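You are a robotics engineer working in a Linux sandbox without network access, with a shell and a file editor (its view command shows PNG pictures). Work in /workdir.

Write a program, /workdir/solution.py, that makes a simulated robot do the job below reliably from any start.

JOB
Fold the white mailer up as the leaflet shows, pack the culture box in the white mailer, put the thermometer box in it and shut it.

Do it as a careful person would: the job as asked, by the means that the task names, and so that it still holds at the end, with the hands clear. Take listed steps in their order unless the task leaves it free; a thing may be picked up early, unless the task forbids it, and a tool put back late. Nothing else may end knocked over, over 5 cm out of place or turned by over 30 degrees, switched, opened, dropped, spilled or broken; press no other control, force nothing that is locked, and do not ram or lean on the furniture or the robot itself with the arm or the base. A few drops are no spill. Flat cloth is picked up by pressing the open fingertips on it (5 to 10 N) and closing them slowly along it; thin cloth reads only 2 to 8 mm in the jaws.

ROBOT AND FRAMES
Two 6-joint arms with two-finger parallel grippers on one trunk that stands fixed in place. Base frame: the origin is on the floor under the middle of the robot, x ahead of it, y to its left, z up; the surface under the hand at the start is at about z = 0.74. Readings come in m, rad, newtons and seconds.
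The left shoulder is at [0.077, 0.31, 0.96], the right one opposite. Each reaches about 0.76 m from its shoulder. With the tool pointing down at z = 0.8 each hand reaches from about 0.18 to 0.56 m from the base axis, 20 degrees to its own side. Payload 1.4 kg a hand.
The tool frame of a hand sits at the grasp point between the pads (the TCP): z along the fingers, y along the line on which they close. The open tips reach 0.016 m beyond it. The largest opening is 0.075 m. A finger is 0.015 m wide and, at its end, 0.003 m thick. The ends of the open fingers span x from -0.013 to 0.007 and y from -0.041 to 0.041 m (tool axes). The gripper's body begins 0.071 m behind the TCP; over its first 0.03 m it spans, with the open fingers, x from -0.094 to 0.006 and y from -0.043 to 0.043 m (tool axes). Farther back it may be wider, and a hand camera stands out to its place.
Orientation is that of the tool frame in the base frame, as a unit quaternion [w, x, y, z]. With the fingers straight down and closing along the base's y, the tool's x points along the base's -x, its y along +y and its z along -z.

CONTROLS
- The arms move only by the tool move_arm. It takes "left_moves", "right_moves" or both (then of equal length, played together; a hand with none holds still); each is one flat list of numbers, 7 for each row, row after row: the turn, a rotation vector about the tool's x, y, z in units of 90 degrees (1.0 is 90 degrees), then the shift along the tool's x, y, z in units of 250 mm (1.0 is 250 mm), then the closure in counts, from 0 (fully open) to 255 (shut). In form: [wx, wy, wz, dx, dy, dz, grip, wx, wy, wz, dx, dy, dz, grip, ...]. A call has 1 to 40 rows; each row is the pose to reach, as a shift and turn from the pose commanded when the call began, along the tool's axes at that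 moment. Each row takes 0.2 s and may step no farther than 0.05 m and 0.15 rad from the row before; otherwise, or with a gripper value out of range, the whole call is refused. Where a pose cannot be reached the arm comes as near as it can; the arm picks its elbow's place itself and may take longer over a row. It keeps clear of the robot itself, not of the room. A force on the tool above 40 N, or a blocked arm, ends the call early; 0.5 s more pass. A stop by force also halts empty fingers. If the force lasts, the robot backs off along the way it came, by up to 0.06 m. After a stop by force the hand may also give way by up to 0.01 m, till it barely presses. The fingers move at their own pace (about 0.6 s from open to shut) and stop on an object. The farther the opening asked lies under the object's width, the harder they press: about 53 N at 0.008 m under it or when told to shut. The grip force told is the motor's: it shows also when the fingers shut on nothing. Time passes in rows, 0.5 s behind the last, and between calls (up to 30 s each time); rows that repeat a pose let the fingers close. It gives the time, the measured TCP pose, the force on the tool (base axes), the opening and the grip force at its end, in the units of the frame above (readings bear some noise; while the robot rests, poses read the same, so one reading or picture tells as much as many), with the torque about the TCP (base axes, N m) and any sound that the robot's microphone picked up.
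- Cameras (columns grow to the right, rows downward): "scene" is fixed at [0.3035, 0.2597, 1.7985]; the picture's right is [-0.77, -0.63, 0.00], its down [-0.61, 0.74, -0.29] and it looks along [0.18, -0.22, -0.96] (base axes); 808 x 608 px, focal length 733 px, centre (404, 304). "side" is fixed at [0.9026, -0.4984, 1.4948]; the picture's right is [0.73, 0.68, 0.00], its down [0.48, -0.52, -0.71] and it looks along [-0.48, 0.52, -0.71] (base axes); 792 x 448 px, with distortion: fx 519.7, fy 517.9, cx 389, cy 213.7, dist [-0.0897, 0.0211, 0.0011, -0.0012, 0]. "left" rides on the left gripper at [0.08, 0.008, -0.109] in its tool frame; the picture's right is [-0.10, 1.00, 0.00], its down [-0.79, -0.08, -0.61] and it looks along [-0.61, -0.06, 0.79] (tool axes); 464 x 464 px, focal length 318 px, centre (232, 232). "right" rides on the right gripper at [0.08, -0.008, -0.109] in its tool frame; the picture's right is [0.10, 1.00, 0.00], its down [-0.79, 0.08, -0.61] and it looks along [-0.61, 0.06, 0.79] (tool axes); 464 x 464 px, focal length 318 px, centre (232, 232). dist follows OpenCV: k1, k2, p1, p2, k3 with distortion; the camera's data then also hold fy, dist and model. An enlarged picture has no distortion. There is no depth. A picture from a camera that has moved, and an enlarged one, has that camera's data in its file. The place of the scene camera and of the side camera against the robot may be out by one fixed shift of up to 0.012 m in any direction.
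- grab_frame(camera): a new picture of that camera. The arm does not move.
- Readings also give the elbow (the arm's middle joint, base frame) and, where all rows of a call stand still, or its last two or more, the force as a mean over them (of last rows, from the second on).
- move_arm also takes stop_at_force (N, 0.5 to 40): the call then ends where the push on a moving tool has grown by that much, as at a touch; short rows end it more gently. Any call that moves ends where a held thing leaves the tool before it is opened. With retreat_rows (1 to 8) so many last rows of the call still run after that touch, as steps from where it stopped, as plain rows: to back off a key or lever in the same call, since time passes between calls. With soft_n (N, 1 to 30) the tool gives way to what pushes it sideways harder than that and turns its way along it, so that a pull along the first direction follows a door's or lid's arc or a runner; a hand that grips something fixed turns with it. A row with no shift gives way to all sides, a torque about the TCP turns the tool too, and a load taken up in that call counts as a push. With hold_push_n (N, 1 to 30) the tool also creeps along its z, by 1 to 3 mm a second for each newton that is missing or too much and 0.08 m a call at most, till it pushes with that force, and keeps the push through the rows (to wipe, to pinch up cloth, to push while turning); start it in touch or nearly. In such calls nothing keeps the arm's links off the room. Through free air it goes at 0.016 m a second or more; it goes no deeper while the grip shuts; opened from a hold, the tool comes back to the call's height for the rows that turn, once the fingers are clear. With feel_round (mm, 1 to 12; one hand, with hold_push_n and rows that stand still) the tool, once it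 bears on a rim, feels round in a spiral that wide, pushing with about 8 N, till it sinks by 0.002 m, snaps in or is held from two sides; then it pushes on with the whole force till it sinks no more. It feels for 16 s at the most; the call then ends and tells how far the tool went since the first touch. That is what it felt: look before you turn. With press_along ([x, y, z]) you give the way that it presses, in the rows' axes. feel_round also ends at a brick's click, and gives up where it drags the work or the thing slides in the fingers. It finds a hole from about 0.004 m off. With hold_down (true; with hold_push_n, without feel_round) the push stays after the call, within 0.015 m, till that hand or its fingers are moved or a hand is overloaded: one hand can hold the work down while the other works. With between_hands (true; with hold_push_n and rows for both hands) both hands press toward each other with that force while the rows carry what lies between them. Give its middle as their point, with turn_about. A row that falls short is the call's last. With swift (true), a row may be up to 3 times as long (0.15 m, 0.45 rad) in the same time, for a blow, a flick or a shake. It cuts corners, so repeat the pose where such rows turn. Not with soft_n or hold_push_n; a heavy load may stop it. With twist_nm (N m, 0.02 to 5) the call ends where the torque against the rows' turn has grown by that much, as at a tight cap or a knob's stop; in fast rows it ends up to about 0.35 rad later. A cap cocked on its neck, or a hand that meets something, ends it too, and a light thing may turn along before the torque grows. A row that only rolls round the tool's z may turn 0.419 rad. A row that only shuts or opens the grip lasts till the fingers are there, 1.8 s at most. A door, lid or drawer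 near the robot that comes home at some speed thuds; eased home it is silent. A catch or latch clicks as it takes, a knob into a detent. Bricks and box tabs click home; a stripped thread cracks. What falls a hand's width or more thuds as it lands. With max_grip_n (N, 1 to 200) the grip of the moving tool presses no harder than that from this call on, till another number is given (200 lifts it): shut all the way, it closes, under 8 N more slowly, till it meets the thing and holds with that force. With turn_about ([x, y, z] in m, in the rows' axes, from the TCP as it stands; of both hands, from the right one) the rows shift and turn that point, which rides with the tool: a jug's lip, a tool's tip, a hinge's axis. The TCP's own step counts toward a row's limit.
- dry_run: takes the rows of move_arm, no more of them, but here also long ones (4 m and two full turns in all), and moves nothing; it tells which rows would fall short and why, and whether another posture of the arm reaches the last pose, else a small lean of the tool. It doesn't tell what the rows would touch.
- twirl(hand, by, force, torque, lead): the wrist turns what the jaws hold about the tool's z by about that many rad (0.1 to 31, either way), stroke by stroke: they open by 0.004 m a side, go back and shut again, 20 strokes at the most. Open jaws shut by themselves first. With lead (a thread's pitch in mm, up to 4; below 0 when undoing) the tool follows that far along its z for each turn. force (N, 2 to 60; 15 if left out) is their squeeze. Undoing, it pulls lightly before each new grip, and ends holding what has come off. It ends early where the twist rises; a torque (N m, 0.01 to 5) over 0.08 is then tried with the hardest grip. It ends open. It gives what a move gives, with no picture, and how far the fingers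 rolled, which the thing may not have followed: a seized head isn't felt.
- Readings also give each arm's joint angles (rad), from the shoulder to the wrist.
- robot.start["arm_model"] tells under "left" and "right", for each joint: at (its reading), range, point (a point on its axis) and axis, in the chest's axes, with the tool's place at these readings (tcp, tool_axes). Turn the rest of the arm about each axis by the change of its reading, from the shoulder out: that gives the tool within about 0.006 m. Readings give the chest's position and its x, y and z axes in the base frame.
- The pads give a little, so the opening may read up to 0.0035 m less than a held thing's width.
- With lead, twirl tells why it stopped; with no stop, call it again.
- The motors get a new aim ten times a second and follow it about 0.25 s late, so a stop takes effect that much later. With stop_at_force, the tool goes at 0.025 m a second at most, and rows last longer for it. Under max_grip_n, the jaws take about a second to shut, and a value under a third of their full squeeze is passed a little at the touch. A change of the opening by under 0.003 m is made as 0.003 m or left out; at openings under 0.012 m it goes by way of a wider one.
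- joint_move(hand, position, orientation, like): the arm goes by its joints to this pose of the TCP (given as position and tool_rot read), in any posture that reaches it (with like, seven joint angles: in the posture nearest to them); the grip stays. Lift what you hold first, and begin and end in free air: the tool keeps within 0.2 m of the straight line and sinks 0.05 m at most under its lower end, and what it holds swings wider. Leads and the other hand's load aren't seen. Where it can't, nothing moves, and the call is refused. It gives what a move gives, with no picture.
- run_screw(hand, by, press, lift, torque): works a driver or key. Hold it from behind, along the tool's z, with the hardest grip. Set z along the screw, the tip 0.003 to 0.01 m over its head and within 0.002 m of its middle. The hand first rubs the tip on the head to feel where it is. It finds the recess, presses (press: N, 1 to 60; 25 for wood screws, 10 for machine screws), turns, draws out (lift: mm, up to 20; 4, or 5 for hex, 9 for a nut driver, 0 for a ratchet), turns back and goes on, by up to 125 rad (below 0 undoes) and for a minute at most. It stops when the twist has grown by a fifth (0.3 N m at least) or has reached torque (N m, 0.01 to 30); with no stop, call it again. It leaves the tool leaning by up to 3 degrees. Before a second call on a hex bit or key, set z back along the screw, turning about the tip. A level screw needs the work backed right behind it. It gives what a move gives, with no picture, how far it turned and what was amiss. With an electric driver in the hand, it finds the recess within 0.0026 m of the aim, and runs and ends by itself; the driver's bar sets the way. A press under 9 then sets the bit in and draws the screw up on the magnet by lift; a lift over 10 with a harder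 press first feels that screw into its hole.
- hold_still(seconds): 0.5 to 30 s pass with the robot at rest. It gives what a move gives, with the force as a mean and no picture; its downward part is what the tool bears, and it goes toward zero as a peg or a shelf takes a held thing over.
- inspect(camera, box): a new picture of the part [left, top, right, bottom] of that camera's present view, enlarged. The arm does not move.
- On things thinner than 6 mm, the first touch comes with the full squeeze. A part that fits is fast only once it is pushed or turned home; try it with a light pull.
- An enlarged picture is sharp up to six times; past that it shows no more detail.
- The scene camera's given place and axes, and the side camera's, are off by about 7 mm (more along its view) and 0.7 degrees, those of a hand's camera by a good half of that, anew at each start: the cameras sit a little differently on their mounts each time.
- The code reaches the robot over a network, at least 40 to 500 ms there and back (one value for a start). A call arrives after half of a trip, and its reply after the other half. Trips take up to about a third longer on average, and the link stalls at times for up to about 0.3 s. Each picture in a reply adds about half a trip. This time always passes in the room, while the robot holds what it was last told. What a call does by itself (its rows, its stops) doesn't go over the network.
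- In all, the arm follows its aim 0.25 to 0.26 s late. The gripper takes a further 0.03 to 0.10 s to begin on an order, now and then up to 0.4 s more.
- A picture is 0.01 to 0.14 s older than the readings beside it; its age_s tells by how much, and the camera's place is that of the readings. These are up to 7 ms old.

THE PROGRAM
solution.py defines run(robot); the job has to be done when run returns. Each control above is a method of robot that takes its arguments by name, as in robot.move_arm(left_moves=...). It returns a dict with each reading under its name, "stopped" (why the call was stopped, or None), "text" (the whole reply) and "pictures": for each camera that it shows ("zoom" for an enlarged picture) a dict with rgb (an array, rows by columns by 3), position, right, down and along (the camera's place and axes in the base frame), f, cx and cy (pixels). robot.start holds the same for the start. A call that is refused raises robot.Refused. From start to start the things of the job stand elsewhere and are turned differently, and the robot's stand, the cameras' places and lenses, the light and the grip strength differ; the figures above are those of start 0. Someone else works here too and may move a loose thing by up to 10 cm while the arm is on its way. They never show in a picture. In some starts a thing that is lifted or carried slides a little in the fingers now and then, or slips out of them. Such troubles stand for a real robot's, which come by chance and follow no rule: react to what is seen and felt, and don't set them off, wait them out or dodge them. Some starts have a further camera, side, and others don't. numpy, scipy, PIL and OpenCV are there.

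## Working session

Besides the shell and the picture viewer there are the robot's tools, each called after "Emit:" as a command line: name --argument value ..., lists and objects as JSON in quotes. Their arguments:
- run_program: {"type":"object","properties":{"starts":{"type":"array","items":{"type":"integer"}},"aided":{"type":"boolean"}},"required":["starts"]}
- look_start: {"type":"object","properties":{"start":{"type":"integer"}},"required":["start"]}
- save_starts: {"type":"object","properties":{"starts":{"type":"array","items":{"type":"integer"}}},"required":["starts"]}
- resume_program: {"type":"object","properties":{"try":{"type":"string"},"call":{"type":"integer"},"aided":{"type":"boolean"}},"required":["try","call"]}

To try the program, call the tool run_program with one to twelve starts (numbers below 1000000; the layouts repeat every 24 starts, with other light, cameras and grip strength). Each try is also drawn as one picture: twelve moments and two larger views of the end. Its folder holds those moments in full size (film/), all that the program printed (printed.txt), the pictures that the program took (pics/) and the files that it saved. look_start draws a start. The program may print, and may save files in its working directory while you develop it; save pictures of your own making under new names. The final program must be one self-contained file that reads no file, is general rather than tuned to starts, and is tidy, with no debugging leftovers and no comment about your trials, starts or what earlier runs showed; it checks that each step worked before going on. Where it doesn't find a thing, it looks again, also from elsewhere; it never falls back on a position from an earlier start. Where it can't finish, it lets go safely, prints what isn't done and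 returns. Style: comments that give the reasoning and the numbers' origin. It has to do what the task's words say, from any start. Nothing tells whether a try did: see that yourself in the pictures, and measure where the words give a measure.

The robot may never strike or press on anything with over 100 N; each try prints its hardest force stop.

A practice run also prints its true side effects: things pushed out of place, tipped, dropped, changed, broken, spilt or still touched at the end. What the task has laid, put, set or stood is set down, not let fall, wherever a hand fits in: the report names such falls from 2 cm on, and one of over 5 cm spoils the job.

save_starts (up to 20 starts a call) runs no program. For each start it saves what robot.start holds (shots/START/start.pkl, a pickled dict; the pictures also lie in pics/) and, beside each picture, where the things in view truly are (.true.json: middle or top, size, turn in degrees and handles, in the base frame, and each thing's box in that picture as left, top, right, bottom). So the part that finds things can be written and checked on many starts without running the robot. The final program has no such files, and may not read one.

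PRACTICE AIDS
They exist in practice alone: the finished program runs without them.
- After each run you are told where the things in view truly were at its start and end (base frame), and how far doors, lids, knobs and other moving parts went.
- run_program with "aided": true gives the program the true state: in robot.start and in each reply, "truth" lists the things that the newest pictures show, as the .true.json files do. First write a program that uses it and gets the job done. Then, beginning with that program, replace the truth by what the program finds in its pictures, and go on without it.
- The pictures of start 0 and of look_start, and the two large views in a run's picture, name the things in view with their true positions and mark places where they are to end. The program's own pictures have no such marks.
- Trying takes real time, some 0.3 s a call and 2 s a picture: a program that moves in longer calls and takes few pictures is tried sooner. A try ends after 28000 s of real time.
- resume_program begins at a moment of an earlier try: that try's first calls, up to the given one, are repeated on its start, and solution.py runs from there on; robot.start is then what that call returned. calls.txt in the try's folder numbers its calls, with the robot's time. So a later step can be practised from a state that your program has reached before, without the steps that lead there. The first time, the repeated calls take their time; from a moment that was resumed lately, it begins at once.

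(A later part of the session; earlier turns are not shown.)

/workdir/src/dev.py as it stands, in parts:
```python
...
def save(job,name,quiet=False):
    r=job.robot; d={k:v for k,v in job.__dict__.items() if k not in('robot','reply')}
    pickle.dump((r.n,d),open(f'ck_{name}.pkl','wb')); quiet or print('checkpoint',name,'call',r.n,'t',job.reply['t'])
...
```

Emit:
run_program --starts '[2000,2001,2002,2003,2004,2005,2006,2007,2008,2009,2010,2011]'

```text
start 2000: the program ran to its end; ended at 1454 s after 697 calls; force stops 0; side effects: none; picture: runs/114_start2000/film.png
truly, at the start (base frame, m): white mailer middle [0.484, 0.027, 0.741], turned 146.0 degrees; culture box middle [0.398, 0.344, 0.749], turned -60.0 degrees; white mailer inside top [0.482, 0.024, 0.743], turned 146.0 degrees; thermometer box middle [0.531, -0.305, 0.749], turned -96.0 degrees; white mailer right lid wing middle [0.284, -0.06, 0.741], turned to 0.0 degrees (shut 90.0, open 0.0); white mailer lid middle [0.38, -0.125, 0.741], turned to -0.0 degrees (shut 90.0, open 0.0); white mailer tuck flap middle [0.33, -0.197, 0.741], turned to -0.0 degrees (shut 90.0, open 0.0); white mailer back wall middle [0.432, -0.049, 0.741], turned to -0.0 degrees (shut 90.0, open 0.0); white mailer right back ear middle [0.327, 0.024, 0.741], turned to 0.0 degrees (shut 90.0, open 0.0); white mailer right inner wall middle [0.316, 0.143, 0.741], turned to 0.0 degrees (shut 90.0, open 0.0); white mailer left lid wing middle [0.474, -0.191, 0.741], turned to 0.0 degrees (shut 90.0, open 0.0); white mailer right wall top middle [0.344, 0.124, 0.741], turned to 0.0 degrees (shut 90.0, open 0.0); white mailer right outer wall middle [0.373, 0.104, 0.741], turned to 0.0 degrees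 (shut 90.0, open 0.0); white mailer right front ear middle [0.431, 0.175, 0.741], turned to -0.0 degrees (shut 90.0, open 0.0); white mailer left back ear middle [0.537, -0.12, 0.741], turned to 0.0 degrees (shut 90.0, open 0.0); white mailer left outer wall middle [0.596, -0.049, 0.741], turned to 0.0 degrees (shut 90.0, open 0.0)
truly, at the end (base frame, m): white mailer middle [0.393, 0.002, 0.741], turned -89.0 degrees; culture box middle [0.419, 0.037, 0.752], turned -88.0 degrees; white mailer inside top [0.397, 0.002, 0.743], turned -89.0 degrees; thermometer box middle [0.377, -0.008, 0.752], turned -89.0 degrees
truly, parts that move: white mailer right lid wing turns from 90 (shut) to 0 (open) degrees: 0 at the start, -12.5 to 172 on the way, 93.5 at the end; white mailer lid turns from 90 (shut) to 0 (open) degrees: -0 at the start, -3.1 to 91.5 on the way, 91.5 at the end; white mailer tuck flap turns from 90 (shut) to 0 (open) degrees: -0 at the start, -0 to 119.7 on the way, 88.1 at the end; white mailer back wall turns from 90 (shut) to 0 (open) degrees: -0 at the start, -0 to 152.4 on the way, 90.7 at the end; white mailer right back ear turns from 90 (shut) to 0 (open) degrees: 0 at the start, -41.5 to 161.6 on the way, 89.6 at the end; white mailer right inner wall turns from 90 (shut) to 0 (open) degrees: 0 at the start, 0 to 111 on the way, 98.7 at the end; white mailer left lid wing turns from 90 (shut) to 0 (open) degrees: 0 at the start, 0 to 172 on the way, 93.4 at the end; white mailer right wall top turns from 90 (shut) to 0 (open) degrees: 0 at the start, -0.1 to 99.3 on the way, 80.6 at the end
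The mailer is folded, packed and shut.

start 2001: the program ran to its end; ended at 1239 s after 677 calls; force stops 0; side effects: none; picture: runs/114_start2001/film.png
truly, at the start (base frame, m): white mailer middle [0.457, -0.094, 0.741], turned -22.0 degrees; culture box middle [0.388, 0.249, 0.749], turned 65.0 degrees; white mailer inside top [0.459, -0.09, 0.743], turned -22.0 degrees; thermometer box middle [0.485, -0.437, 0.749], turned 103.0 degrees; white mailer front wall middle [0.422, -0.18, 0.741], turned to 0.0 degrees (shut 90.0, open 0.0); white mailer left back ear middle [0.374, 0.039, 0.741], turned to 0.0 degrees (shut 90.0, open 0.0); white mailer left lid wing middle [0.42, 0.121, 0.741], turned to 0.0 degrees (shut 90.0, open 0.0); white mailer left front ear middle [0.305, -0.131, 0.741], turned to -0.0 degrees (shut 90.0, open 0.0); white mailer left inner wall middle [0.268, -0.017, 0.741], turned to 0.0 degrees (shut 90.0, open 0.0); white mailer left wall top middle [0.3, -0.03, 0.741], turned to 0.0 degrees (shut 90.0, open 0.0); white mailer left outer wall middle [0.332, -0.043, 0.741], turned to 0.0 degrees (shut 90.0, open 0.0); white mailer right front ear middle [0.541, -0.227, 0.741], turned to -0.0 degrees (shut 90.0, open 0.0); white mailer back wall middle [0.492, -0.008, 0.741], turned to -0.0 degrees (shut 90.0, open 0.0); white mailer lid middle [0.527, 0.077, 0.741], turned to -0.0 degrees (shut 90.0, open 0.0); white mailer right outer wall middle [0.582, -0.145, 0.741], turned to 0.0 degrees (shut 90.0, open 0.0); white mailer right wall top middle [0.615, -0.158, 0.741], turned to 0.0 degrees (shut 90.0, open 0.0)
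truly, at the end (base frame, m): white mailer middle [0.385, -0.005, 0.741], turned -92.0 degrees; culture box middle [0.416, 0.029, 0.752], turned -92.0 degrees; white mailer inside top [0.389, -0.005, 0.743], turned -92.0 degrees; thermometer box middle [0.368, -0.015, 0.752], turned -91.0 degrees
truly, parts that move: white mailer front wall turns from 90 (shut) to 0 (open) degrees: 0 at the start, -0.1 to 160.9 on the way, 89.3 at the end; white mailer left back ear turns from 90 (shut) to 0 (open) degrees: 0 at the start, -45 to 166.4 on the way, 89.6 at the end; white mailer left lid wing turns from 90 (shut) to 0 (open) degrees: 0 at the start, -0.1 to 172 on the way, 92.6 at the end; white mailer left front ear turns from 90 (shut) to 0 (open) degrees: -0 at the start, -76.9 to 166.5 on the way, 89.5 at the end; white mailer left inner wall turns from 90 (shut) to 0 (open) degrees: 0 at the start, -0.1 to 108.3 on the way, 98.8 at the end; white mailer left wall top turns from 90 (shut) to 0 (open) degrees: 0 at the start, -0.3 to 99.4 on the way, 80.4 at the end; white mailer left outer wall turns from 90 (shut) to 0 (open) degrees: 0 at the start, -0.1 to 90.5 on the way, 89.6 at the end; white mailer right front ear turns from 90 (shut) to 0 (open) degrees: -0 at the start, -76.9 to 166.9 on the way, 89.5 at the end
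While moving the culture box aside: a finger has come down on the culture box
The mailer is folded, packed and shut.

start 2002: the program ran to its end; ended at 1093 s after 623 calls; force stops 0; side effects: none; picture: runs/114_start2002/film.png
truly, at the start (base frame, m): white mailer middle [0.404, -0.147, 0.741], turned -95.0 degrees; culture box middle [0.392, 0.214, 0.749], turned 6.0 degrees; white mailer inside top [0.408, -0.148, 0.743], turned -95.0 degrees; thermometer box middle [0.4, -0.547, 0.749], turned -72.0 degrees; white mailer right front ear middle [0.3, -0.266, 0.741], turned to -0.0 degrees (shut 90.0, open 0.0); white mailer left front ear middle [0.324, -0.012, 0.741], turned to -0.0 degrees (shut 90.0, open 0.0); white mailer right outer wall middle [0.391, -0.282, 0.741], turned to 0.0 degrees (shut 90.0, open 0.0); white mailer right wall top middle [0.388, -0.316, 0.741], turned to 0.0 degrees (shut 90.0, open 0.0); white mailer front wall middle [0.311, -0.139, 0.741], turned to 0.0 degrees (shut 90.0, open 0.0); white mailer right inner wall middle [0.385, -0.351, 0.741], turned to 0.0 degrees (shut 90.0, open 0.0); white mailer left wall top middle [0.42, 0.022, 0.741], turned to 0.0 degrees (shut 90.0, open 0.0); white mailer left outer wall middle [0.416, -0.013, 0.741], turned to 0.0 degrees (shut 90.0, open 0.0); white mailer left inner wall middle [0.423, 0.056, 0.741], turned to 0.0 degrees (shut 90.0, open 0.0); white mailer right back ear middle [0.483, -0.283, 0.741], turned to 0.0 degrees (shut 90.0, open 0.0); white mailer back wall middle [0.496, -0.156, 0.741], turned to -0.0 degrees (shut 90.0, open 0.0); white mailer left back ear middle [0.507, -0.029, 0.741], turned to 0.0 degrees (shut 90.0, open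 0.0)
truly, at the end (base frame, m): white mailer middle [0.389, -0.005, 0.741], turned -91.0 degrees; culture box middle [0.42, 0.026, 0.752], turned -90.0 degrees; white mailer inside top [0.393, -0.005, 0.743], turned -91.0 degrees; thermometer box middle [0.373, -0.013, 0.752], turned 90.0 degrees
truly, parts that move: white mailer right front ear turns from 90 (shut) to 0 (open) degrees: -0 at the start, -76.6 to 165.1 on the way, 89.5 at the end; white mailer left front ear turns from 90 (shut) to 0 (open) degrees: -0 at the start, -76.6 to 166.9 on the way, 89.5 at the end; white mailer right outer wall turns from 90 (shut) to 0 (open) degrees: 0 at the start, -0.1 to 90.4 on the way, 89.6 at the end; white mailer right wall top turns from 90 (shut) to 0 (open) degrees: 0 at the start, -0.1 to 99.1 on the way, 80.3 at the end; white mailer front wall turns from 90 (shut) to 0 (open) degrees: 0 at the start, 0 to 160.8 on the way, 89.3 at the end; white mailer right inner wall turns from 90 (shut) to 0 (open) degrees: 0 at the start, 0 to 110.5 on the way, 99 at the end; white mailer left wall top turns from 90 (shut) to 0 (open) degrees: 0 at the start, -0.3 to 99.4 on the way, 80.4 at the end; white mailer left outer wall turns from 90 (shut) to 0 (open) degrees: 0 at the start, -0.1 to 90.4 on the way, 89.6 at the end
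The mailer is folded, packed and shut.

start 2003: the program ran to its end; ended at 1295 s after 684 calls; force stops 0; side effects: none; picture: runs/114_start2003/film.png
truly, at the start (base frame, m): white mailer middle [0.462, -0.045, 0.741], turned -16.0 degrees; culture box middle [0.305, 0.386, 0.749], turned -20.0 degrees; white mailer inside top [0.463, -0.041, 0.743], turned -16.0 degrees; thermometer box middle [0.49, -0.423, 0.749], turned 136.0 degrees; white mailer left back ear middle [0.365, 0.078, 0.741], turned to 0.0 degrees (shut 90.0, open 0.0); white mailer left lid wing middle [0.402, 0.165, 0.741], turned to 0.0 degrees (shut 90.0, open 0.0); white mailer left front ear middle [0.315, -0.098, 0.741], turned to -0.0 degrees (shut 90.0, open 0.0); white mailer front wall middle [0.437, -0.134, 0.741], turned to 0.0 degrees (shut 90.0, open 0.0); white mailer left inner wall middle [0.266, 0.011, 0.741], turned to 0.0 degrees (shut 90.0, open 0.0); white mailer left wall top middle [0.299, 0.002, 0.741], turned to 0.0 degrees (shut 90.0, open 0.0); white mailer left outer wall middle [0.332, -0.008, 0.741], turned to 0.0 degrees (shut 90.0, open 0.0); white mailer back wall middle [0.488, 0.045, 0.741], turned to -0.0 degrees (shut 90.0, open 0.0); white mailer lid middle [0.513, 0.133, 0.741], turned to -0.0 degrees (shut 90.0, open 0.0); white mailer right front ear middle [0.56, -0.168, 0.741], turned to -0.0 degrees (shut 90.0, open 0.0); white mailer tuck flap middle [0.537, 0.217, 0.741], turned to -0.0 degrees (shut 90.0, open 0.0); white mailer right outer wall middle [0.592, -0.081, 0.741], turned to 0.0 degrees (shut 90.0, open 0.0)
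truly, at the end (base frame, m): white mailer middle [0.377, -0.01, 0.741], turned -93.0 degrees; culture box middle [0.403, 0.021, 0.752], turned -93.0 degrees; white mailer inside top [0.381, -0.01, 0.743], turned -93.0 degrees; thermometer box middle [0.359, -0.017, 0.752], turned -92.0 degrees
truly, parts that move: white mailer left back ear turns from 90 (shut) to 0 (open) degrees: 0 at the start, -46.7 to 166.2 on the way, 89.6 at the end; white mailer left lid wing turns from 90 (shut) to 0 (open) degrees: 0 at the start, 0 to 172 on the way, 93 at the end; white mailer left front ear turns from 90 (shut) to 0 (open) degrees: -0 at the start, -78.9 to 164.5 on the way, 89.5 at the end; white mailer front wall turns from 90 (shut) to 0 (open) degrees: 0 at the start, 0 to 161.6 on the way, 89.3 at the end; white mailer left inner wall turns from 90 (shut) to 0 (open) degrees: 0 at the start, 0 to 108.6 on the way, 98.5 at the end; white mailer left wall top turns from 90 (shut) to 0 (open) degrees: 0 at the start, -0.3 to 99.5 on the way, 80.8 at the end; white mailer left outer wall turns from 90 (shut) to 0 (open) degrees: 0 at the start, -0.1 to 90.5 on the way, 89.6 at the end; white mailer back wall turns from 90 (shut) to 0 (open) degrees: -0 at the start, -0 to 152.7 on the way, 90.9 at the end
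While raising the front wall: the front wall's crease has not broken
The mailer is folded, packed and shut.

start 2004: the program ran to its end; ended at 1236 s after 630 calls; force stops 0; side effects: none; picture: runs/114_start2004/film.png
truly, at the start (base frame, m): white mailer middle [0.395, 0.006, 0.741], turned -90.0 degrees; culture box middle [0.415, 0.313, 0.749], turned 2.0 degrees; white mailer inside top [0.399, 0.006, 0.743], turned -90.0 degrees; thermometer box middle [0.505, -0.293, 0.749], turned -89.0 degrees; white mailer left front ear middle [0.303, 0.133, 0.741], turned to -0.0 degrees (shut 90.0, open 0.0); white mailer right front ear middle [0.304, -0.122, 0.741], turned to -0.0 degrees (shut 90.0, open 0.0); white mailer left outer wall middle [0.395, 0.141, 0.741], turned to 0.0 degrees (shut 90.0, open 0.0); white mailer right outer wall middle [0.396, -0.129, 0.741], turned to 0.0 degrees (shut 90.0, open 0.0); white mailer left wall top middle [0.395, 0.175, 0.741], turned to 0.0 degrees (shut 90.0, open 0.0); white mailer right wall top middle [0.396, -0.164, 0.741], turned to 0.0 degrees (shut 90.0, open 0.0); white mailer front wall middle [0.303, 0.005, 0.741], turned to 0.0 degrees (shut 90.0, open 0.0); white mailer right inner wall middle [0.396, -0.199, 0.741], turned to 0.0 degrees (shut 90.0, open 0.0); white mailer left inner wall middle [0.395, 0.21, 0.741], turned to 0.0 degrees (shut 90.0, open 0.0); white mailer left back ear middle [0.487, 0.133, 0.741], turned to 0.0 degrees (shut 90.0, open 0.0); white mailer right back ear middle [0.487, -0.121, 0.741], turned to 0.0 degrees (shut 90.0, open 0.0); white mailer back wall middle [0.488, 0.006, 0.741], turned to -0.0 degrees (shut 90.0, open 0.0)
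truly, at the end (base frame, m): white mailer middle [0.39, -0.009, 0.741], turned -92.0 degrees; culture box middle [0.419, 0.023, 0.752], turned -92.0 degrees; white mailer inside top [0.394, -0.009, 0.743], turned -92.0 degrees; thermometer box middle [0.374, -0.017, 0.752], turned -91.0 degrees
truly, parts that move: white mailer left front ear turns from 90 (shut) to 0 (open) degrees: -0 at the start, -78.6 to 167.2 on the way, 89.5 at the end; white mailer right front ear turns from 90 (shut) to 0 (open) degrees: -0 at the start, -78.6 to 164 on the way, 89.6 at the end; white mailer left outer wall turns from 90 (shut) to 0 (open) degrees: 0 at the start, -0.1 to 90.5 on the way, 89.6 at the end; white mailer right outer wall turns from 90 (shut) to 0 (open) degrees: 0 at the start, -0.1 to 90.4 on the way, 89.6 at the end; white mailer left wall top turns from 90 (shut) to 0 (open) degrees: 0 at the start, -0.5 to 99.3 on the way, 80.3 at the end; white mailer right wall top turns from 90 (shut) to 0 (open) degrees: 0 at the start, -0.5 to 99.3 on the way, 80.3 at the end; white mailer front wall turns from 90 (shut) to 0 (open) degrees: 0 at the start, 0 to 161.3 on the way, 89.4 at the end; white mailer right inner wall turns from 90 (shut) to 0 (open) degrees: 0 at the start, 0 to 110.8 on the way, 98.9 at the end
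The mailer is folded, packed and shut.

start 2005: the program ran to its end; ended at 1313 s after 685 calls; force stops 0; side effects: none; picture: runs/114_start2005/film.png
truly, at the start (base frame, m): white mailer middle [0.392, -0.091, 0.741], turned -45.0 degrees; culture box middle [0.327, 0.203, 0.749], turned 10.0 degrees; white mailer inside top [0.395, -0.088, 0.743], turned -45.0 degrees; thermometer box middle [0.325, -0.383, 0.749], turned -179.0 degrees; white mailer left inner wall middle [0.247, 0.053, 0.741], turned to 0.0 degrees (shut 90.0, open 0.0); white mailer left wall top middle [0.272, 0.029, 0.741], turned to 0.0 degrees (shut 90.0, open 0.0); white mailer left outer wall middle [0.296, 0.005, 0.741], turned to 0.0 degrees (shut 90.0, open 0.0); white mailer left back ear middle [0.366, 0.064, 0.741], turned to 0.0 degrees (shut 90.0, open 0.0); white mailer left front ear middle [0.237, -0.066, 0.741], turned to -0.0 degrees (shut 90.0, open 0.0); white mailer left lid wing middle [0.441, 0.122, 0.741], turned to 0.0 degrees (shut 90.0, open 0.0); white mailer front wall middle [0.326, -0.156, 0.741], turned to 0.0 degrees (shut 90.0, open 0.0); white mailer right front ear middle [0.417, -0.246, 0.741], turned to -0.0 degrees (shut 90.0, open 0.0); white mailer back wall middle [0.458, -0.025, 0.741], turned to -0.0 degrees (shut 90.0, open 0.0); white mailer lid middle [0.522, 0.04, 0.741], turned to -0.0 degrees (shut 90.0, open 0.0); white mailer right outer wall middle [0.487, -0.186, 0.741], turned to 0.0 degrees (shut 90.0, open 0.0); white mailer right wall top middle [0.512, -0.211, 0.741], turned to 0.0 degrees (shut 90.0, open 0.0)
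truly, at the end (base frame, m): white mailer middle [0.382, -0.01, 0.741], turned -93.0 degrees; culture box middle [0.411, 0.023, 0.752], turned -93.0 degrees; white mailer inside top [0.386, -0.01, 0.743], turned -93.0 degrees; thermometer box middle [0.365, -0.019, 0.752], turned -93.0 degrees
truly, parts that move: white mailer left inner wall turns from 90 (shut) to 0 (open) degrees: 0 at the start, 0 to 111 on the way, 97.9 at the end; white mailer left wall top turns from 90 (shut) to 0 (open) degrees: 0 at the start, -0.6 to 99.2 on the way, 81.3 at the end; white mailer left outer wall turns from 90 (shut) to 0 (open) degrees: 0 at the start, -0.1 to 90.5 on the way, 89.6 at the end; white mailer left back ear turns from 90 (shut) to 0 (open) degrees: 0 at the start, -42.5 to 168.7 on the way, 89.6 at the end; white mailer left front ear turns from 90 (shut) to 0 (open) degrees: -0 at the start, -75.6 to 165.6 on the way, 89.5 at the end; white mailer left lid wing turns from 90 (shut) to 0 (open) degrees: 0 at the start, 0 to 172 on the way, 93 at the end; white mailer front wall turns from 90 (shut) to 0 (open) degrees: 0 at the start, 0 to 160.6 on the way, 89.4 at the end; white mailer right front ear turns from 90 (shut) to 0 (open) degrees: -0 at the start, -75.6 to 164.5 on the way, 89.6 at the end
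The mailer is folded, packed and shut.

start 2006: the program ran to its end; ended at 1150 s after 670 calls; force stops 0; side effects: none; picture: runs/114_start2006/film.png
truly, at the start (base frame, m): white mailer middle [0.415, -0.099, 0.741], turned -139.0 degrees; culture box middle [0.291, 0.153, 0.749], turned -157.0 degrees; white mailer inside top [0.418, -0.102, 0.743], turned -139.0 degrees; thermometer box middle [0.477, -0.568, 0.749], turned 152.0 degrees; white mailer front wall middle [0.354, -0.029, 0.741], turned to 0.0 degrees (shut 90.0, open 0.0); white mailer right front ear middle [0.259, -0.115, 0.741], turned to -0.0 degrees (shut 90.0, open 0.0); white mailer right inner wall middle [0.262, -0.234, 0.741], turned to 0.0 degrees (shut 90.0, open 0.0); white mailer right wall top middle [0.288, -0.211, 0.741], turned to 0.0 degrees (shut 90.0, open 0.0); white mailer right outer wall middle [0.314, -0.188, 0.741], turned to 0.0 degrees (shut 90.0, open 0.0); white mailer right back ear middle [0.38, -0.252, 0.741], turned to 0.0 degrees (shut 90.0, open 0.0); white mailer left front ear middle [0.45, 0.054, 0.741], turned to -0.0 degrees (shut 90.0, open 0.0); white mailer right lid wing middle [0.451, -0.315, 0.741], turned to 0.0 degrees (shut 90.0, open 0.0); white mailer left outer wall middle [0.517, -0.01, 0.741], turned to 0.0 degrees (shut 90.0, open 0.0); white mailer back wall middle [0.477, -0.169, 0.741], turned to -0.0 degrees (shut 90.0, open 0.0); white mailer left wall top middle [0.543, 0.013, 0.741], turned to 0.0 degrees (shut 90.0, open 0.0); white mailer lid middle [0.537, -0.237, 0.741], turned to -0.0 degrees (shut 90.0, open 0.0)
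truly, at the end (base frame, m): white mailer middle [0.383, -0.009, 0.741], turned -91.0 degrees; culture box middle [0.408, 0.025, 0.752], turned 90.0 degrees; white mailer inside top [0.387, -0.009, 0.743], turned -91.0 degrees; thermometer box middle [0.365, -0.017, 0.752], turned -90.0 degrees
truly, parts that move: white mailer front wall turns from 90 (shut) to 0 (open) degrees: 0 at the start, 0 to 161.2 on the way, 89.4 at the end; white mailer right front ear turns from 90 (shut) to 0 (open) degrees: -0 at the start, -78.2 to 167.2 on the way, 89.6 at the end; white mailer right inner wall turns from 90 (shut) to 0 (open) degrees: 0 at the start, 0 to 109.9 on the way, 98.7 at the end; white mailer right wall top turns from 90 (shut) to 0 (open) degrees: 0 at the start, -0.2 to 99.3 on the way, 80.6 at the end; white mailer right outer wall turns from 90 (shut) to 0 (open) degrees: 0 at the start, 0 to 90.4 on the way, 89.6 at the end; white mailer right back ear turns from 90 (shut) to 0 (open) degrees: 0 at the start, -39.9 to 163.5 on the way, 89.6 at the end; white mailer left front ear turns from 90 (shut) to 0 (open) degrees: -0 at the start, -78.2 to 166.3 on the way, 89.5 at the end; white mailer right lid wing turns from 90 (shut) to 0 (open) degrees: 0 at the start, -12.2 to 172 on the way, 92.3 at the end
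While raising the front wall: the front wall's crease has not broken
The mailer is folded, packed and shut.

start 2007: the program ran to its end; ended at 1253 s after 637 calls; force stops 0; side effects: none; picture: runs/114_start2007/film.png
truly, at the start (base frame, m): white mailer middle [0.428, 0.004, 0.741], turned -62.0 degrees; culture box middle [0.466, 0.323, 0.749], turned 52.0 degrees; white mailer inside top [0.431, 0.006, 0.743], turned -62.0 degrees; thermometer box middle [0.461, -0.337, 0.749], turned 126.0 degrees; white mailer right front ear middle [0.408, -0.151, 0.741], turned to -0.0 degrees (shut 90.0, open 0.0); white mailer left wall top middle [0.347, 0.154, 0.741], turned to 0.0 degrees (shut 90.0, open 0.0); white mailer left outer wall middle [0.363, 0.123, 0.741], turned to 0.0 degrees (shut 90.0, open 0.0); white mailer left inner wall middle [0.33, 0.184, 0.741], turned to 0.0 degrees (shut 90.0, open 0.0); white mailer left front ear middle [0.286, 0.073, 0.741], turned to -0.0 degrees (shut 90.0, open 0.0); white mailer front wall middle [0.346, -0.04, 0.741], turned to 0.0 degrees (shut 90.0, open 0.0); white mailer right outer wall middle [0.492, -0.114, 0.741], turned to 0.0 degrees (shut 90.0, open 0.0); white mailer right wall top middle [0.508, -0.145, 0.741], turned to 0.0 degrees (shut 90.0, open 0.0); white mailer right inner wall middle [0.525, -0.175, 0.741], turned to 0.0 degrees (shut 90.0, open 0.0); white mailer left back ear middle [0.448, 0.16, 0.741], turned to 0.0 degrees (shut 90.0, open 0.0); white mailer back wall middle [0.51, 0.049, 0.741], turned to -0.0 degrees (shut 90.0, open 0.0); white mailer right back ear middle [0.569, -0.064, 0.741], turned to 0.0 degrees (shut 90.0, open 0.0)
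truly, at the end (base frame, m): white mailer middle [0.392, -0.003, 0.741], turned -91.0 degrees; culture box middle [0.418, 0.03, 0.752], turned -91.0 degrees; white mailer inside top [0.396, -0.003, 0.743], turned -91.0 degrees; thermometer box middle [0.375, -0.014, 0.752], turned -91.0 degrees
truly, parts that move: white mailer right front ear turns from 90 (shut) to 0 (open) degrees: -0 at the start, -78.8 to 165.5 on the way, 89.5 at the end; white mailer left wall top turns from 90 (shut) to 0 (open) degrees: 0 at the start, -0.3 to 99.2 on the way, 80.5 at the end; white mailer left outer wall turns from 90 (shut) to 0 (open) degrees: 0 at the start, -0.1 to 90.5 on the way, 89.6 at the end; white mailer left inner wall turns from 90 (shut) to 0 (open) degrees: 0 at the start, 0 to 108.3 on the way, 98.8 at the end; white mailer left front ear turns from 90 (shut) to 0 (open) degrees: -0 at the start, -78.8 to 164.7 on the way, 89.5 at the end; white mailer front wall turns from 90 (shut) to 0 (open) degrees: 0 at the start, 0 to 161.4 on the way, 89.3 at the end; white mailer right outer wall turns from 90 (shut) to 0 (open) degrees: 0 at the start, -0.1 to 90.4 on the way, 89.6 at the end; white mailer right wall top turns from 90 (shut) to 0 (open) degrees: 0 at the start, -0.1 to 99.6 on the way, 80.8 at the end
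The mailer is folded, packed and shut.

start 2008: the program ran to its end; ended at 1210 s after 680 calls; force stops 0; side effects: none; picture: runs/114_start2008/film.png
truly, at the start (base frame, m): white mailer middle [0.358, -0.136, 0.741], turned -107.0 degrees; culture box middle [0.339, 0.163, 0.749], turned -121.0 degrees; white mailer inside top [0.362, -0.137, 0.743], turned -107.0 degrees; thermometer box middle [0.456, -0.439, 0.749], turned -12.0 degrees; white mailer left front ear middle [0.309, 0.013, 0.741], turned to -0.0 degrees (shut 90.0, open 0.0); white mailer front wall middle [0.27, -0.108, 0.741], turned to 0.0 degrees (shut 90.0, open 0.0); white mailer left outer wall middle [0.399, -0.007, 0.741], turned to 0.0 degrees (shut 90.0, open 0.0); white mailer left wall top middle [0.409, 0.026, 0.741], turned to 0.0 degrees (shut 90.0, open 0.0); white mailer left inner wall middle [0.42, 0.059, 0.741], turned to 0.0 degrees (shut 90.0, open 0.0); white mailer left back ear middle [0.484, -0.042, 0.741], turned to 0.0 degrees (shut 90.0, open 0.0); white mailer right front ear middle [0.233, -0.23, 0.741], turned to -0.0 degrees (shut 90.0, open 0.0); white mailer back wall middle [0.447, -0.164, 0.741], turned to -0.0 degrees (shut 90.0, open 0.0); white mailer right inner wall middle [0.297, -0.331, 0.741], turned to 0.0 degrees (shut 90.0, open 0.0); white mailer right outer wall middle [0.318, -0.265, 0.741], turned to 0.0 degrees (shut 90.0, open 0.0); white mailer right wall top middle [0.307, -0.298, 0.741], turned to 0.0 degrees (shut 90.0, open 0.0); white mailer left lid wing middle [0.57, -0.081, 0.741], turned to 0.0 degrees (shut 90.0, open 0.0)
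truly, at the end (base frame, m): white mailer middle [0.394, -0.001, 0.741], turned -91.0 degrees; culture box middle [0.422, 0.032, 0.752], turned 88.0 degrees; white mailer inside top [0.398, -0.001, 0.743], turned -91.0 degrees
truly, parts that move: white mailer left front ear turns from 90 (shut) to 0 (open) degrees: -0 at the start, -76.2 to 163.7 on the way, 89.5 at the end; white mailer front wall turns from 90 (shut) to 0 (open) degrees: 0 at the start, 0 to 160.7 on the way, 89.5 at the end; white mailer left outer wall turns from 90 (shut) to 0 (open) degrees: 0 at the start, -0.1 to 90.5 on the way, 89.6 at the end; white mailer left wall top turns from 90 (shut) to 0 (open) degrees: 0 at the start, -0.5 to 99.1 on the way, 80.4 at the end; white mailer left inner wall turns from 90 (shut) to 0 (open) degrees: 0 at the start, 0 to 110 on the way, 98.8 at the end; white mailer left back ear turns from 90 (shut) to 0 (open) degrees: 0 at the start, -46.6 to 167.8 on the way, 89.6 at the end; white mailer right front ear turns from 90 (shut) to 0 (open) degrees: -0 at the start, -76.2 to 167.2 on the way, 89.6 at the end; white mailer back wall turns from 90 (shut) to 0 (open) degrees: -0 at the start, -0 to 152.7 on the way, 90.7 at the end
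While lifting the lid: the wing's crease has not broken
The mailer is folded, packed and shut.

start 2009: the program ran to its end; ended at 1441 s after 733 calls; force stops 0; side effects: none; picture: runs/114_start2009/film.png
truly, at the start (base frame, m): white mailer middle [0.552, -0.121, 0.741], turned 118.0 degrees; culture box middle [0.5, 0.248, 0.749], turned 128.0 degrees; white mailer inside top [0.549, -0.123, 0.743], turned 118.0 degrees; thermometer box middle [0.487, -0.435, 0.749], turned -77.0 degrees; white mailer tuck flap middle [0.311, -0.247, 0.741], turned to -0.0 degrees (shut 90.0, open 0.0); white mailer lid middle [0.389, -0.206, 0.741], turned to -0.0 degrees (shut 90.0, open 0.0); white mailer right lid wing middle [0.334, -0.104, 0.741], turned to 0.0 degrees (shut 90.0, open 0.0); white mailer right inner wall middle [0.458, 0.06, 0.741], turned to 0.0 degrees (shut 90.0, open 0.0); white mailer left lid wing middle [0.441, -0.309, 0.741], turned to 0.0 degrees (shut 90.0, open 0.0); white mailer back wall middle [0.47, -0.164, 0.741], turned to -0.0 degrees (shut 90.0, open 0.0); white mailer right wall top middle [0.474, 0.03, 0.741], turned to 0.0 degrees (shut 90.0, open 0.0); white mailer right back ear middle [0.412, -0.05, 0.741], turned to 0.0 degrees (shut 90.0, open 0.0); white mailer right outer wall middle [0.49, -0.001, 0.741], turned to 0.0 degrees (shut 90.0, open 0.0); white mailer left back ear middle [0.53, -0.276, 0.741], turned to 0.0 degrees (shut 90.0, open 0.0); white mailer right front ear middle [0.575, 0.035, 0.741], turned to -0.0 degrees (shut 90.0, open 0.0); white mailer left outer wall middle [0.615, -0.24, 0.741], turned to 0.0 degrees (shut 90.0, open 0.0)
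truly, at the end (base frame, m): white mailer middle [0.393, -0.01, 0.741], turned -87.0 degrees; culture box middle [0.416, 0.026, 0.752], turned 93.0 degrees; white mailer inside top [0.397, -0.01, 0.743], turned -87.0 degrees; thermometer box middle [0.376, -0.019, 0.752], turned 94.0 degrees
truly, parts that move: white mailer tuck flap turns from 90 (shut) to 0 (open) degrees: -0 at the start, -0 to 121.4 on the way, 88.1 at the end; white mailer lid turns from 90 (shut) to 0 (open) degrees: -0 at the start, -3.3 to 91.5 on the way, 91.4 at the end; white mailer right lid wing turns from 90 (shut) to 0 (open) degrees: 0 at the start, -12.2 to 172 on the way, 93.4 at the end; white mailer right inner wall turns from 90 (shut) to 0 (open) degrees: 0 at the start, 0 to 110.2 on the way, 98.6 at the end; white mailer left lid wing turns from 90 (shut) to 0 (open) degrees: 0 at the start, -0.3 to 172 on the way, 93 at the end; white mailer back wall turns from 90 (shut) to 0 (open) degrees: -0 at the start, -0 to 152.2 on the way, 90.7 at the end; white mailer right wall top turns from 90 (shut) to 0 (open) degrees: 0 at the start, -0.1 to 98.8 on the way, 80.6 at the end; white mailer right back ear turns from 90 (shut) to 0 (open) degrees: 0 at the start, -41.1 to 166.5 on the way, 89.6 at the end
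The mailer is folded, packed and shut.

start 2010: the program ran to its end; ended at 1258 s after 672 calls; force stops 0; side effects: none; picture: runs/114_start2010/film.png
truly, at the start (base frame, m): white mailer middle [0.406, -0.139, 0.741], turned -142.0 degrees; culture box middle [0.399, 0.202, 0.749], turned -17.0 degrees; white mailer inside top [0.408, -0.142, 0.743], turned -142.0 degrees; thermometer box middle [0.358, -0.547, 0.749], turned 55.0 degrees; white mailer front wall middle [0.349, -0.066, 0.741], turned to 0.0 degrees (shut 90.0, open 0.0); white mailer right wall top middle [0.272, -0.244, 0.741], turned to 0.0 degrees (shut 90.0, open 0.0); white mailer right inner wall middle [0.245, -0.265, 0.741], turned to 0.0 degrees (shut 90.0, open 0.0); white mailer right back ear middle [0.362, -0.29, 0.741], turned to 0.0 degrees (shut 90.0, open 0.0); white mailer left front ear middle [0.45, 0.012, 0.741], turned to -0.0 degrees (shut 90.0, open 0.0); white mailer right outer wall middle [0.3, -0.222, 0.741], turned to 0.0 degrees (shut 90.0, open 0.0); white mailer right front ear middle [0.249, -0.145, 0.741], turned to -0.0 degrees (shut 90.0, open 0.0); white mailer right lid wing middle [0.429, -0.356, 0.741], turned to 0.0 degrees (shut 90.0, open 0.0); white mailer back wall middle [0.463, -0.212, 0.741], turned to -0.0 degrees (shut 90.0, open 0.0); white mailer left outer wall middle [0.512, -0.056, 0.741], turned to 0.0 degrees (shut 90.0, open 0.0); white mailer left wall top middle [0.54, -0.034, 0.741], turned to 0.0 degrees (shut 90.0, open 0.0); white mailer lid middle [0.52, -0.284, 0.741], turned to -0.0 degrees (shut 90.0, open 0.0)
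truly, at the end (base frame, m): white mailer middle [0.387, -0.001, 0.741], turned -91.0 degrees; culture box middle [0.414, 0.033, 0.752], turned -91.0 degrees; white mailer inside top [0.391, -0.001, 0.743], turned -91.0 degrees; thermometer box middle [0.37, -0.01, 0.752], turned 91.0 degrees
truly, parts that move: white mailer front wall turns from 90 (shut) to 0 (open) degrees: 0 at the start, 0 to 160.9 on the way, 89.3 at the end; white mailer right wall top turns from 90 (shut) to 0 (open) degrees: 0 at the start, -0.1 to 99.2 on the way, 80.5 at the end; white mailer right inner wall turns from 90 (shut) to 0 (open) degrees: 0 at the start, 0 to 111.2 on the way, 98.7 at the end; white mailer right back ear turns from 90 (shut) to 0 (open) degrees: 0 at the start, -41.1 to 165.1 on the way, 89.6 at the end; white mailer left front ear turns from 90 (shut) to 0 (open) degrees: -0 at the start, -77 to 168.3 on the way, 89.6 at the end; white mailer right outer wall turns from 90 (shut) to 0 (open) degrees: 0 at the start, -0.1 to 90.4 on the way, 89.6 at the end; white mailer right front ear turns from 90 (shut) to 0 (open) degrees: -0 at the start, -77 to 163.3 on the way, 89.5 at the end; white mailer right lid wing turns from 90 (shut) to 0 (open) degrees: 0 at the start, -12.3 to 172 on the way, 92.4 at the end
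The mailer is folded, packed and shut.

start 2011: the program ran to its end; ended at 1252 s after 643 calls; force stops 0; side effects: none; picture: runs/114_start2011/film.png
truly, at the start (base frame, m): white mailer middle [0.446, -0.119, 0.741], turned -65.0 degrees; culture box middle [0.323, 0.18, 0.749], turned 35.0 degrees; white mailer inside top [0.449, -0.117, 0.743], turned -65.0 degrees; thermometer box middle [0.462, -0.491, 0.749], turned -5.0 degrees; white mailer front wall middle [0.362, -0.159, 0.741], turned to 0.0 degrees (shut 90.0, open 0.0); white mailer right front ear middle [0.418, -0.273, 0.741], turned to -0.0 degrees (shut 90.0, open 0.0); white mailer left front ear middle [0.308, -0.043, 0.741], turned to -0.0 degrees (shut 90.0, open 0.0); white mailer left inner wall middle [0.358, 0.065, 0.741], turned to 0.0 degrees (shut 90.0, open 0.0); white mailer left wall top middle [0.372, 0.035, 0.741], turned to 0.0 degrees (shut 90.0, open 0.0); white mailer left outer wall middle [0.387, 0.003, 0.741], turned to 0.0 degrees (shut 90.0, open 0.0); white mailer right outer wall middle [0.504, -0.241, 0.741], turned to 0.0 degrees (shut 90.0, open 0.0); white mailer right wall top middle [0.519, -0.272, 0.741], turned to 0.0 degrees (shut 90.0, open 0.0); white mailer right inner wall middle [0.533, -0.303, 0.741], turned to 0.0 degrees (shut 90.0, open 0.0); white mailer left back ear middle [0.473, 0.036, 0.741], turned to 0.0 degrees (shut 90.0, open 0.0); white mailer back wall middle [0.53, -0.079, 0.741], turned to -0.0 degrees (shut 90.0, open 0.0); white mailer right back ear middle [0.583, -0.194, 0.741], turned to 0.0 degrees (shut 90.0, open 0.0)
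truly, at the end (base frame, m): white mailer middle [0.383, 0.003, 0.741], turned -92.0 degrees; culture box middle [0.413, 0.034, 0.752], turned -92.0 degrees; white mailer inside top [0.387, 0.003, 0.743], turned -92.0 degrees
truly, parts that move: white mailer front wall turns from 90 (shut) to 0 (open) degrees: 0 at the start, 0 to 160.9 on the way, 89.3 at the end; white mailer right front ear turns from 90 (shut) to 0 (open) degrees: -0 at the start, -77.2 to 163.6 on the way, 89.5 at the end; white mailer left front ear turns from 90 (shut) to 0 (open) degrees: -0 at the start, -77.2 to 164.7 on the way, 89.5 at the end; white mailer left inner wall turns from 90 (shut) to 0 (open) degrees: 0 at the start, 0 to 108.9 on the way, 98.6 at the end; white mailer left wall top turns from 90 (shut) to 0 (open) degrees: 0 at the start, -0.3 to 99.2 on the way, 80.7 at the end; white mailer left outer wall turns from 90 (shut) to 0 (open) degrees: 0 at the start, -0.1 to 90.5 on the way, 89.6 at the end; white mailer right outer wall turns from 90 (shut) to 0 (open) degrees: 0 at the start, -0.1 to 90.4 on the way, 89.6 at the end; white mailer right wall top turns from 90 (shut) to 0 (open) degrees: 0 at the start, 0 to 99.2 on the way, 80.5 at the end
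The mailer is folded, packed and shut.
```

```bash
cd /workdir && cmp solution.py bak/solution_114.py && echo same && ls runs | tail -20 && ls runs/114_start2008* && ls runs/114_start2008*/film && ls runs/114_start2008*/pics | tail -30
```

```text
same
111_start1002
111_start1003
111_start1004
111_start1005
111_start1006
111_start1007
112_start1003
113_start1003
114_start2000
114_start2001
114_start2002
114_start2003
114_start2004
114_start2005
114_start2006
114_start2007
114_start2008
114_start2009
114_start2010
114_start2011
calls.txt
film
film.png
pics
printed.txt
solution.py
00_0s.png
01_49s.png
02_103s.png
03_130s.png
04_197s.png
05_279s.png
06_433s.png
07_568s.png
08_704s.png
09_826s.png
10_1021s.png
11_1210s.png
608_right.json
608_right.png
611_right.json
611_right.png
615_left.json
615_left.png
640_zoom.json
640_zoom.png
641_left.json
641_left.png
642_right.json
642_right.png
672_zoom.json
672_zoom.png
673_left.json
673_left.png
674_right.json
674_right.png
703_zoom.json
703_zoom.png
704_left.json
704_left.png
705_right.json
705_right.png
734_zoom.json
734_zoom.png
735_left.json
735_left.png
736_right.json
736_right.png
```

```bash
cd /workdir && cat > /tmp/mont.py <<'E'
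import sys,glob
from PIL import Image, ImageDraw
run=sys.argv[1]; idx=sys.argv[2]
ds=sorted(glob.glob(f'runs/{run}_start*'))
ims=[]
for d in ds:
    f=glob.glob(f'{d}/film/{idx}_*.png')[0]
    im=Image.open(f).convert('RGB'); 
    ims.append((d,im))
print([im.size for _,im in ims])
W=520;H=390
M=Image.new('RGB',(W*3,H*((len(ims)+2)//3)))
for i,(d,im) in enumerate(ims):
    im=im.copy(); im.thumbnail((W,H)); ImageDraw.Draw(im).text((5,5),d[-4:],fill=(255,0,0))
    M.paste(im,(W*(i%3),H*(i//3)))
M.save('/tmp/m.png')
E
python /tmp/mont.py 114 11; cat runs/114_start2008/printed.txt; cat runs/114_start2011/printed.txt
```

```text
[(640, 400), (640, 400), (640, 400), (640, 400), (640, 400), (640, 400), (640, 400), (640, 400), (640, 400), (640, 400), (640, 400), (640, 400)]
While lifting the lid: the wing's crease has not broken
The mailer is folded, packed and shut.
The mailer is folded, packed and shut.
```

View /tmp/m.png

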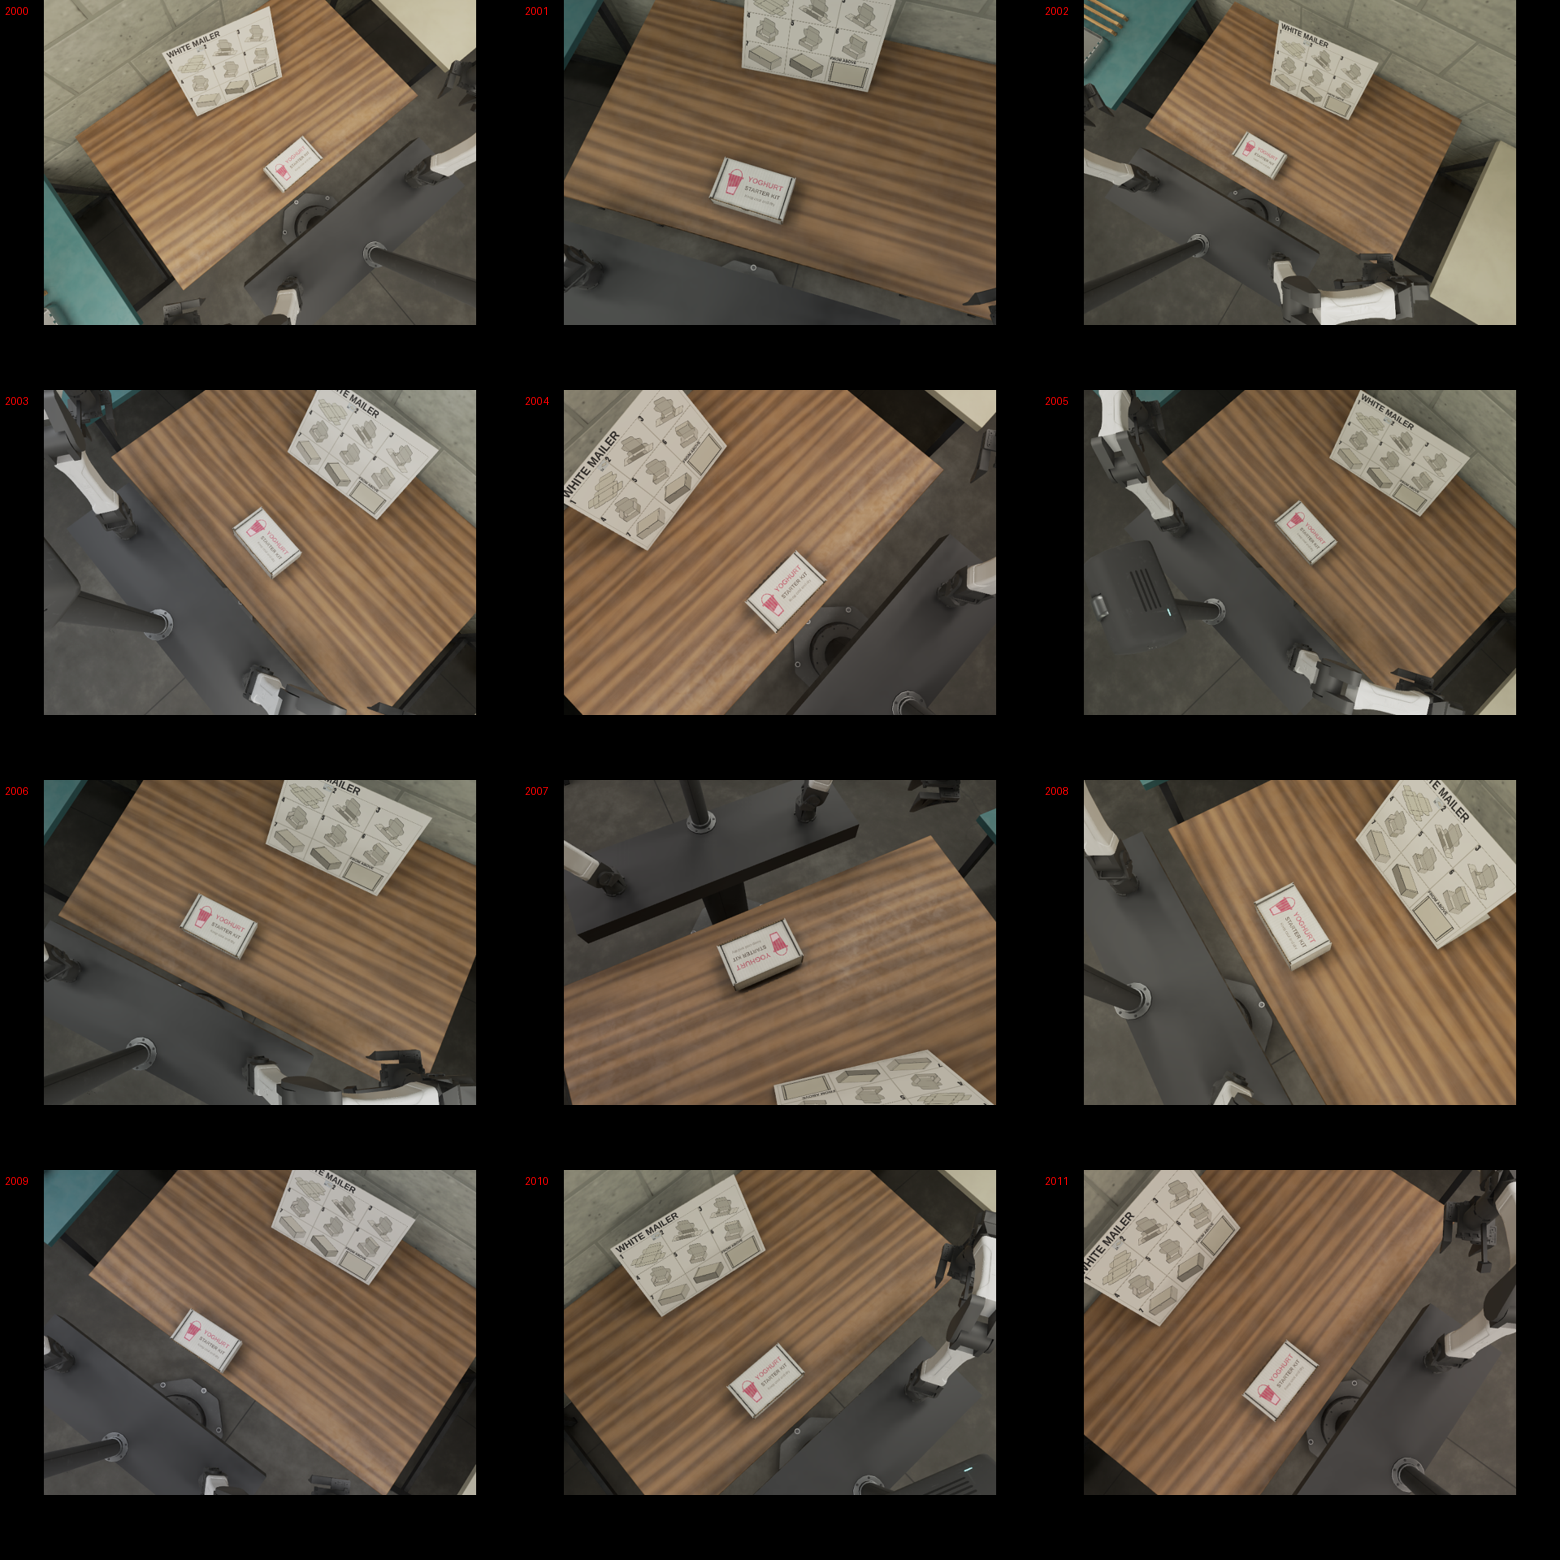

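```bash
cd /workdir && cat > /tmp/mont2.py <<'E'
import sys,glob
from PIL import Image, ImageDraw
fs=[]
for s in ('2008','2011'):
    d=f'runs/114_start{s}'
    for k in ('08','09','10'):
        fs+=glob.glob(f'{d}/film/{k}_*.png')
M=Image.new('RGB',(640*3,400*2))
for i,f in enumerate(fs):
    im=Image.open(f).convert('RGB'); ImageDraw.Draw(im).text((5,5),f,fill=(255,0,0))
    M.paste(im,(640*(i%3),400*(i//3)))
M.save('/tmp/m.png')
E
python /tmp/mont2.py; ls runs/114_start2008/pics/*.png | xargs -n1 basename | tail -40 | tr '\n' ' '; echo; ls runs/114_start2011/pics/*.png | xargs -n1 basename | tail -40 | tr '\n' ' '
```

```text
551_zoom.png 552_left.png 553_right.png 555_zoom.png 556_left.png 557_right.png 566_zoom.png 567_left.png 568_right.png 571_right.png 574_right.png 580_right.png 582_right.png 583_zoom.png 584_left.png 585_right.png 587_zoom.png 588_left.png 589_right.png 599_zoom.png 600_left.png 601_right.png 604_left.png 606_zoom.png 607_left.png 608_right.png 611_right.png 615_left.png 640_zoom.png 641_left.png 642_right.png 672_zoom.png 673_left.png 674_right.png 703_zoom.png 704_left.png 705_right.png 734_zoom.png 735_left.png 736_right.png 
514_zoom.png 515_left.png 516_right.png 518_zoom.png 519_left.png 520_right.png 527_zoom.png 528_left.png 529_right.png 532_right.png 535_right.png 542_right.png 544_right.png 545_zoom.png 546_left.png 547_right.png 549_zoom.png 550_left.png 551_right.png 559_zoom.png 560_left.png 561_right.png 564_left.png 566_zoom.png 567_left.png 568_right.png 571_right.png 576_left.png 597_zoom.png 598_left.png 600_right.png 628_zoom.png 629_left.png 630_right.png 661_zoom.png 662_left.png 663_right.png 694_zoom.png 695_left.png 696_right.png 
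```

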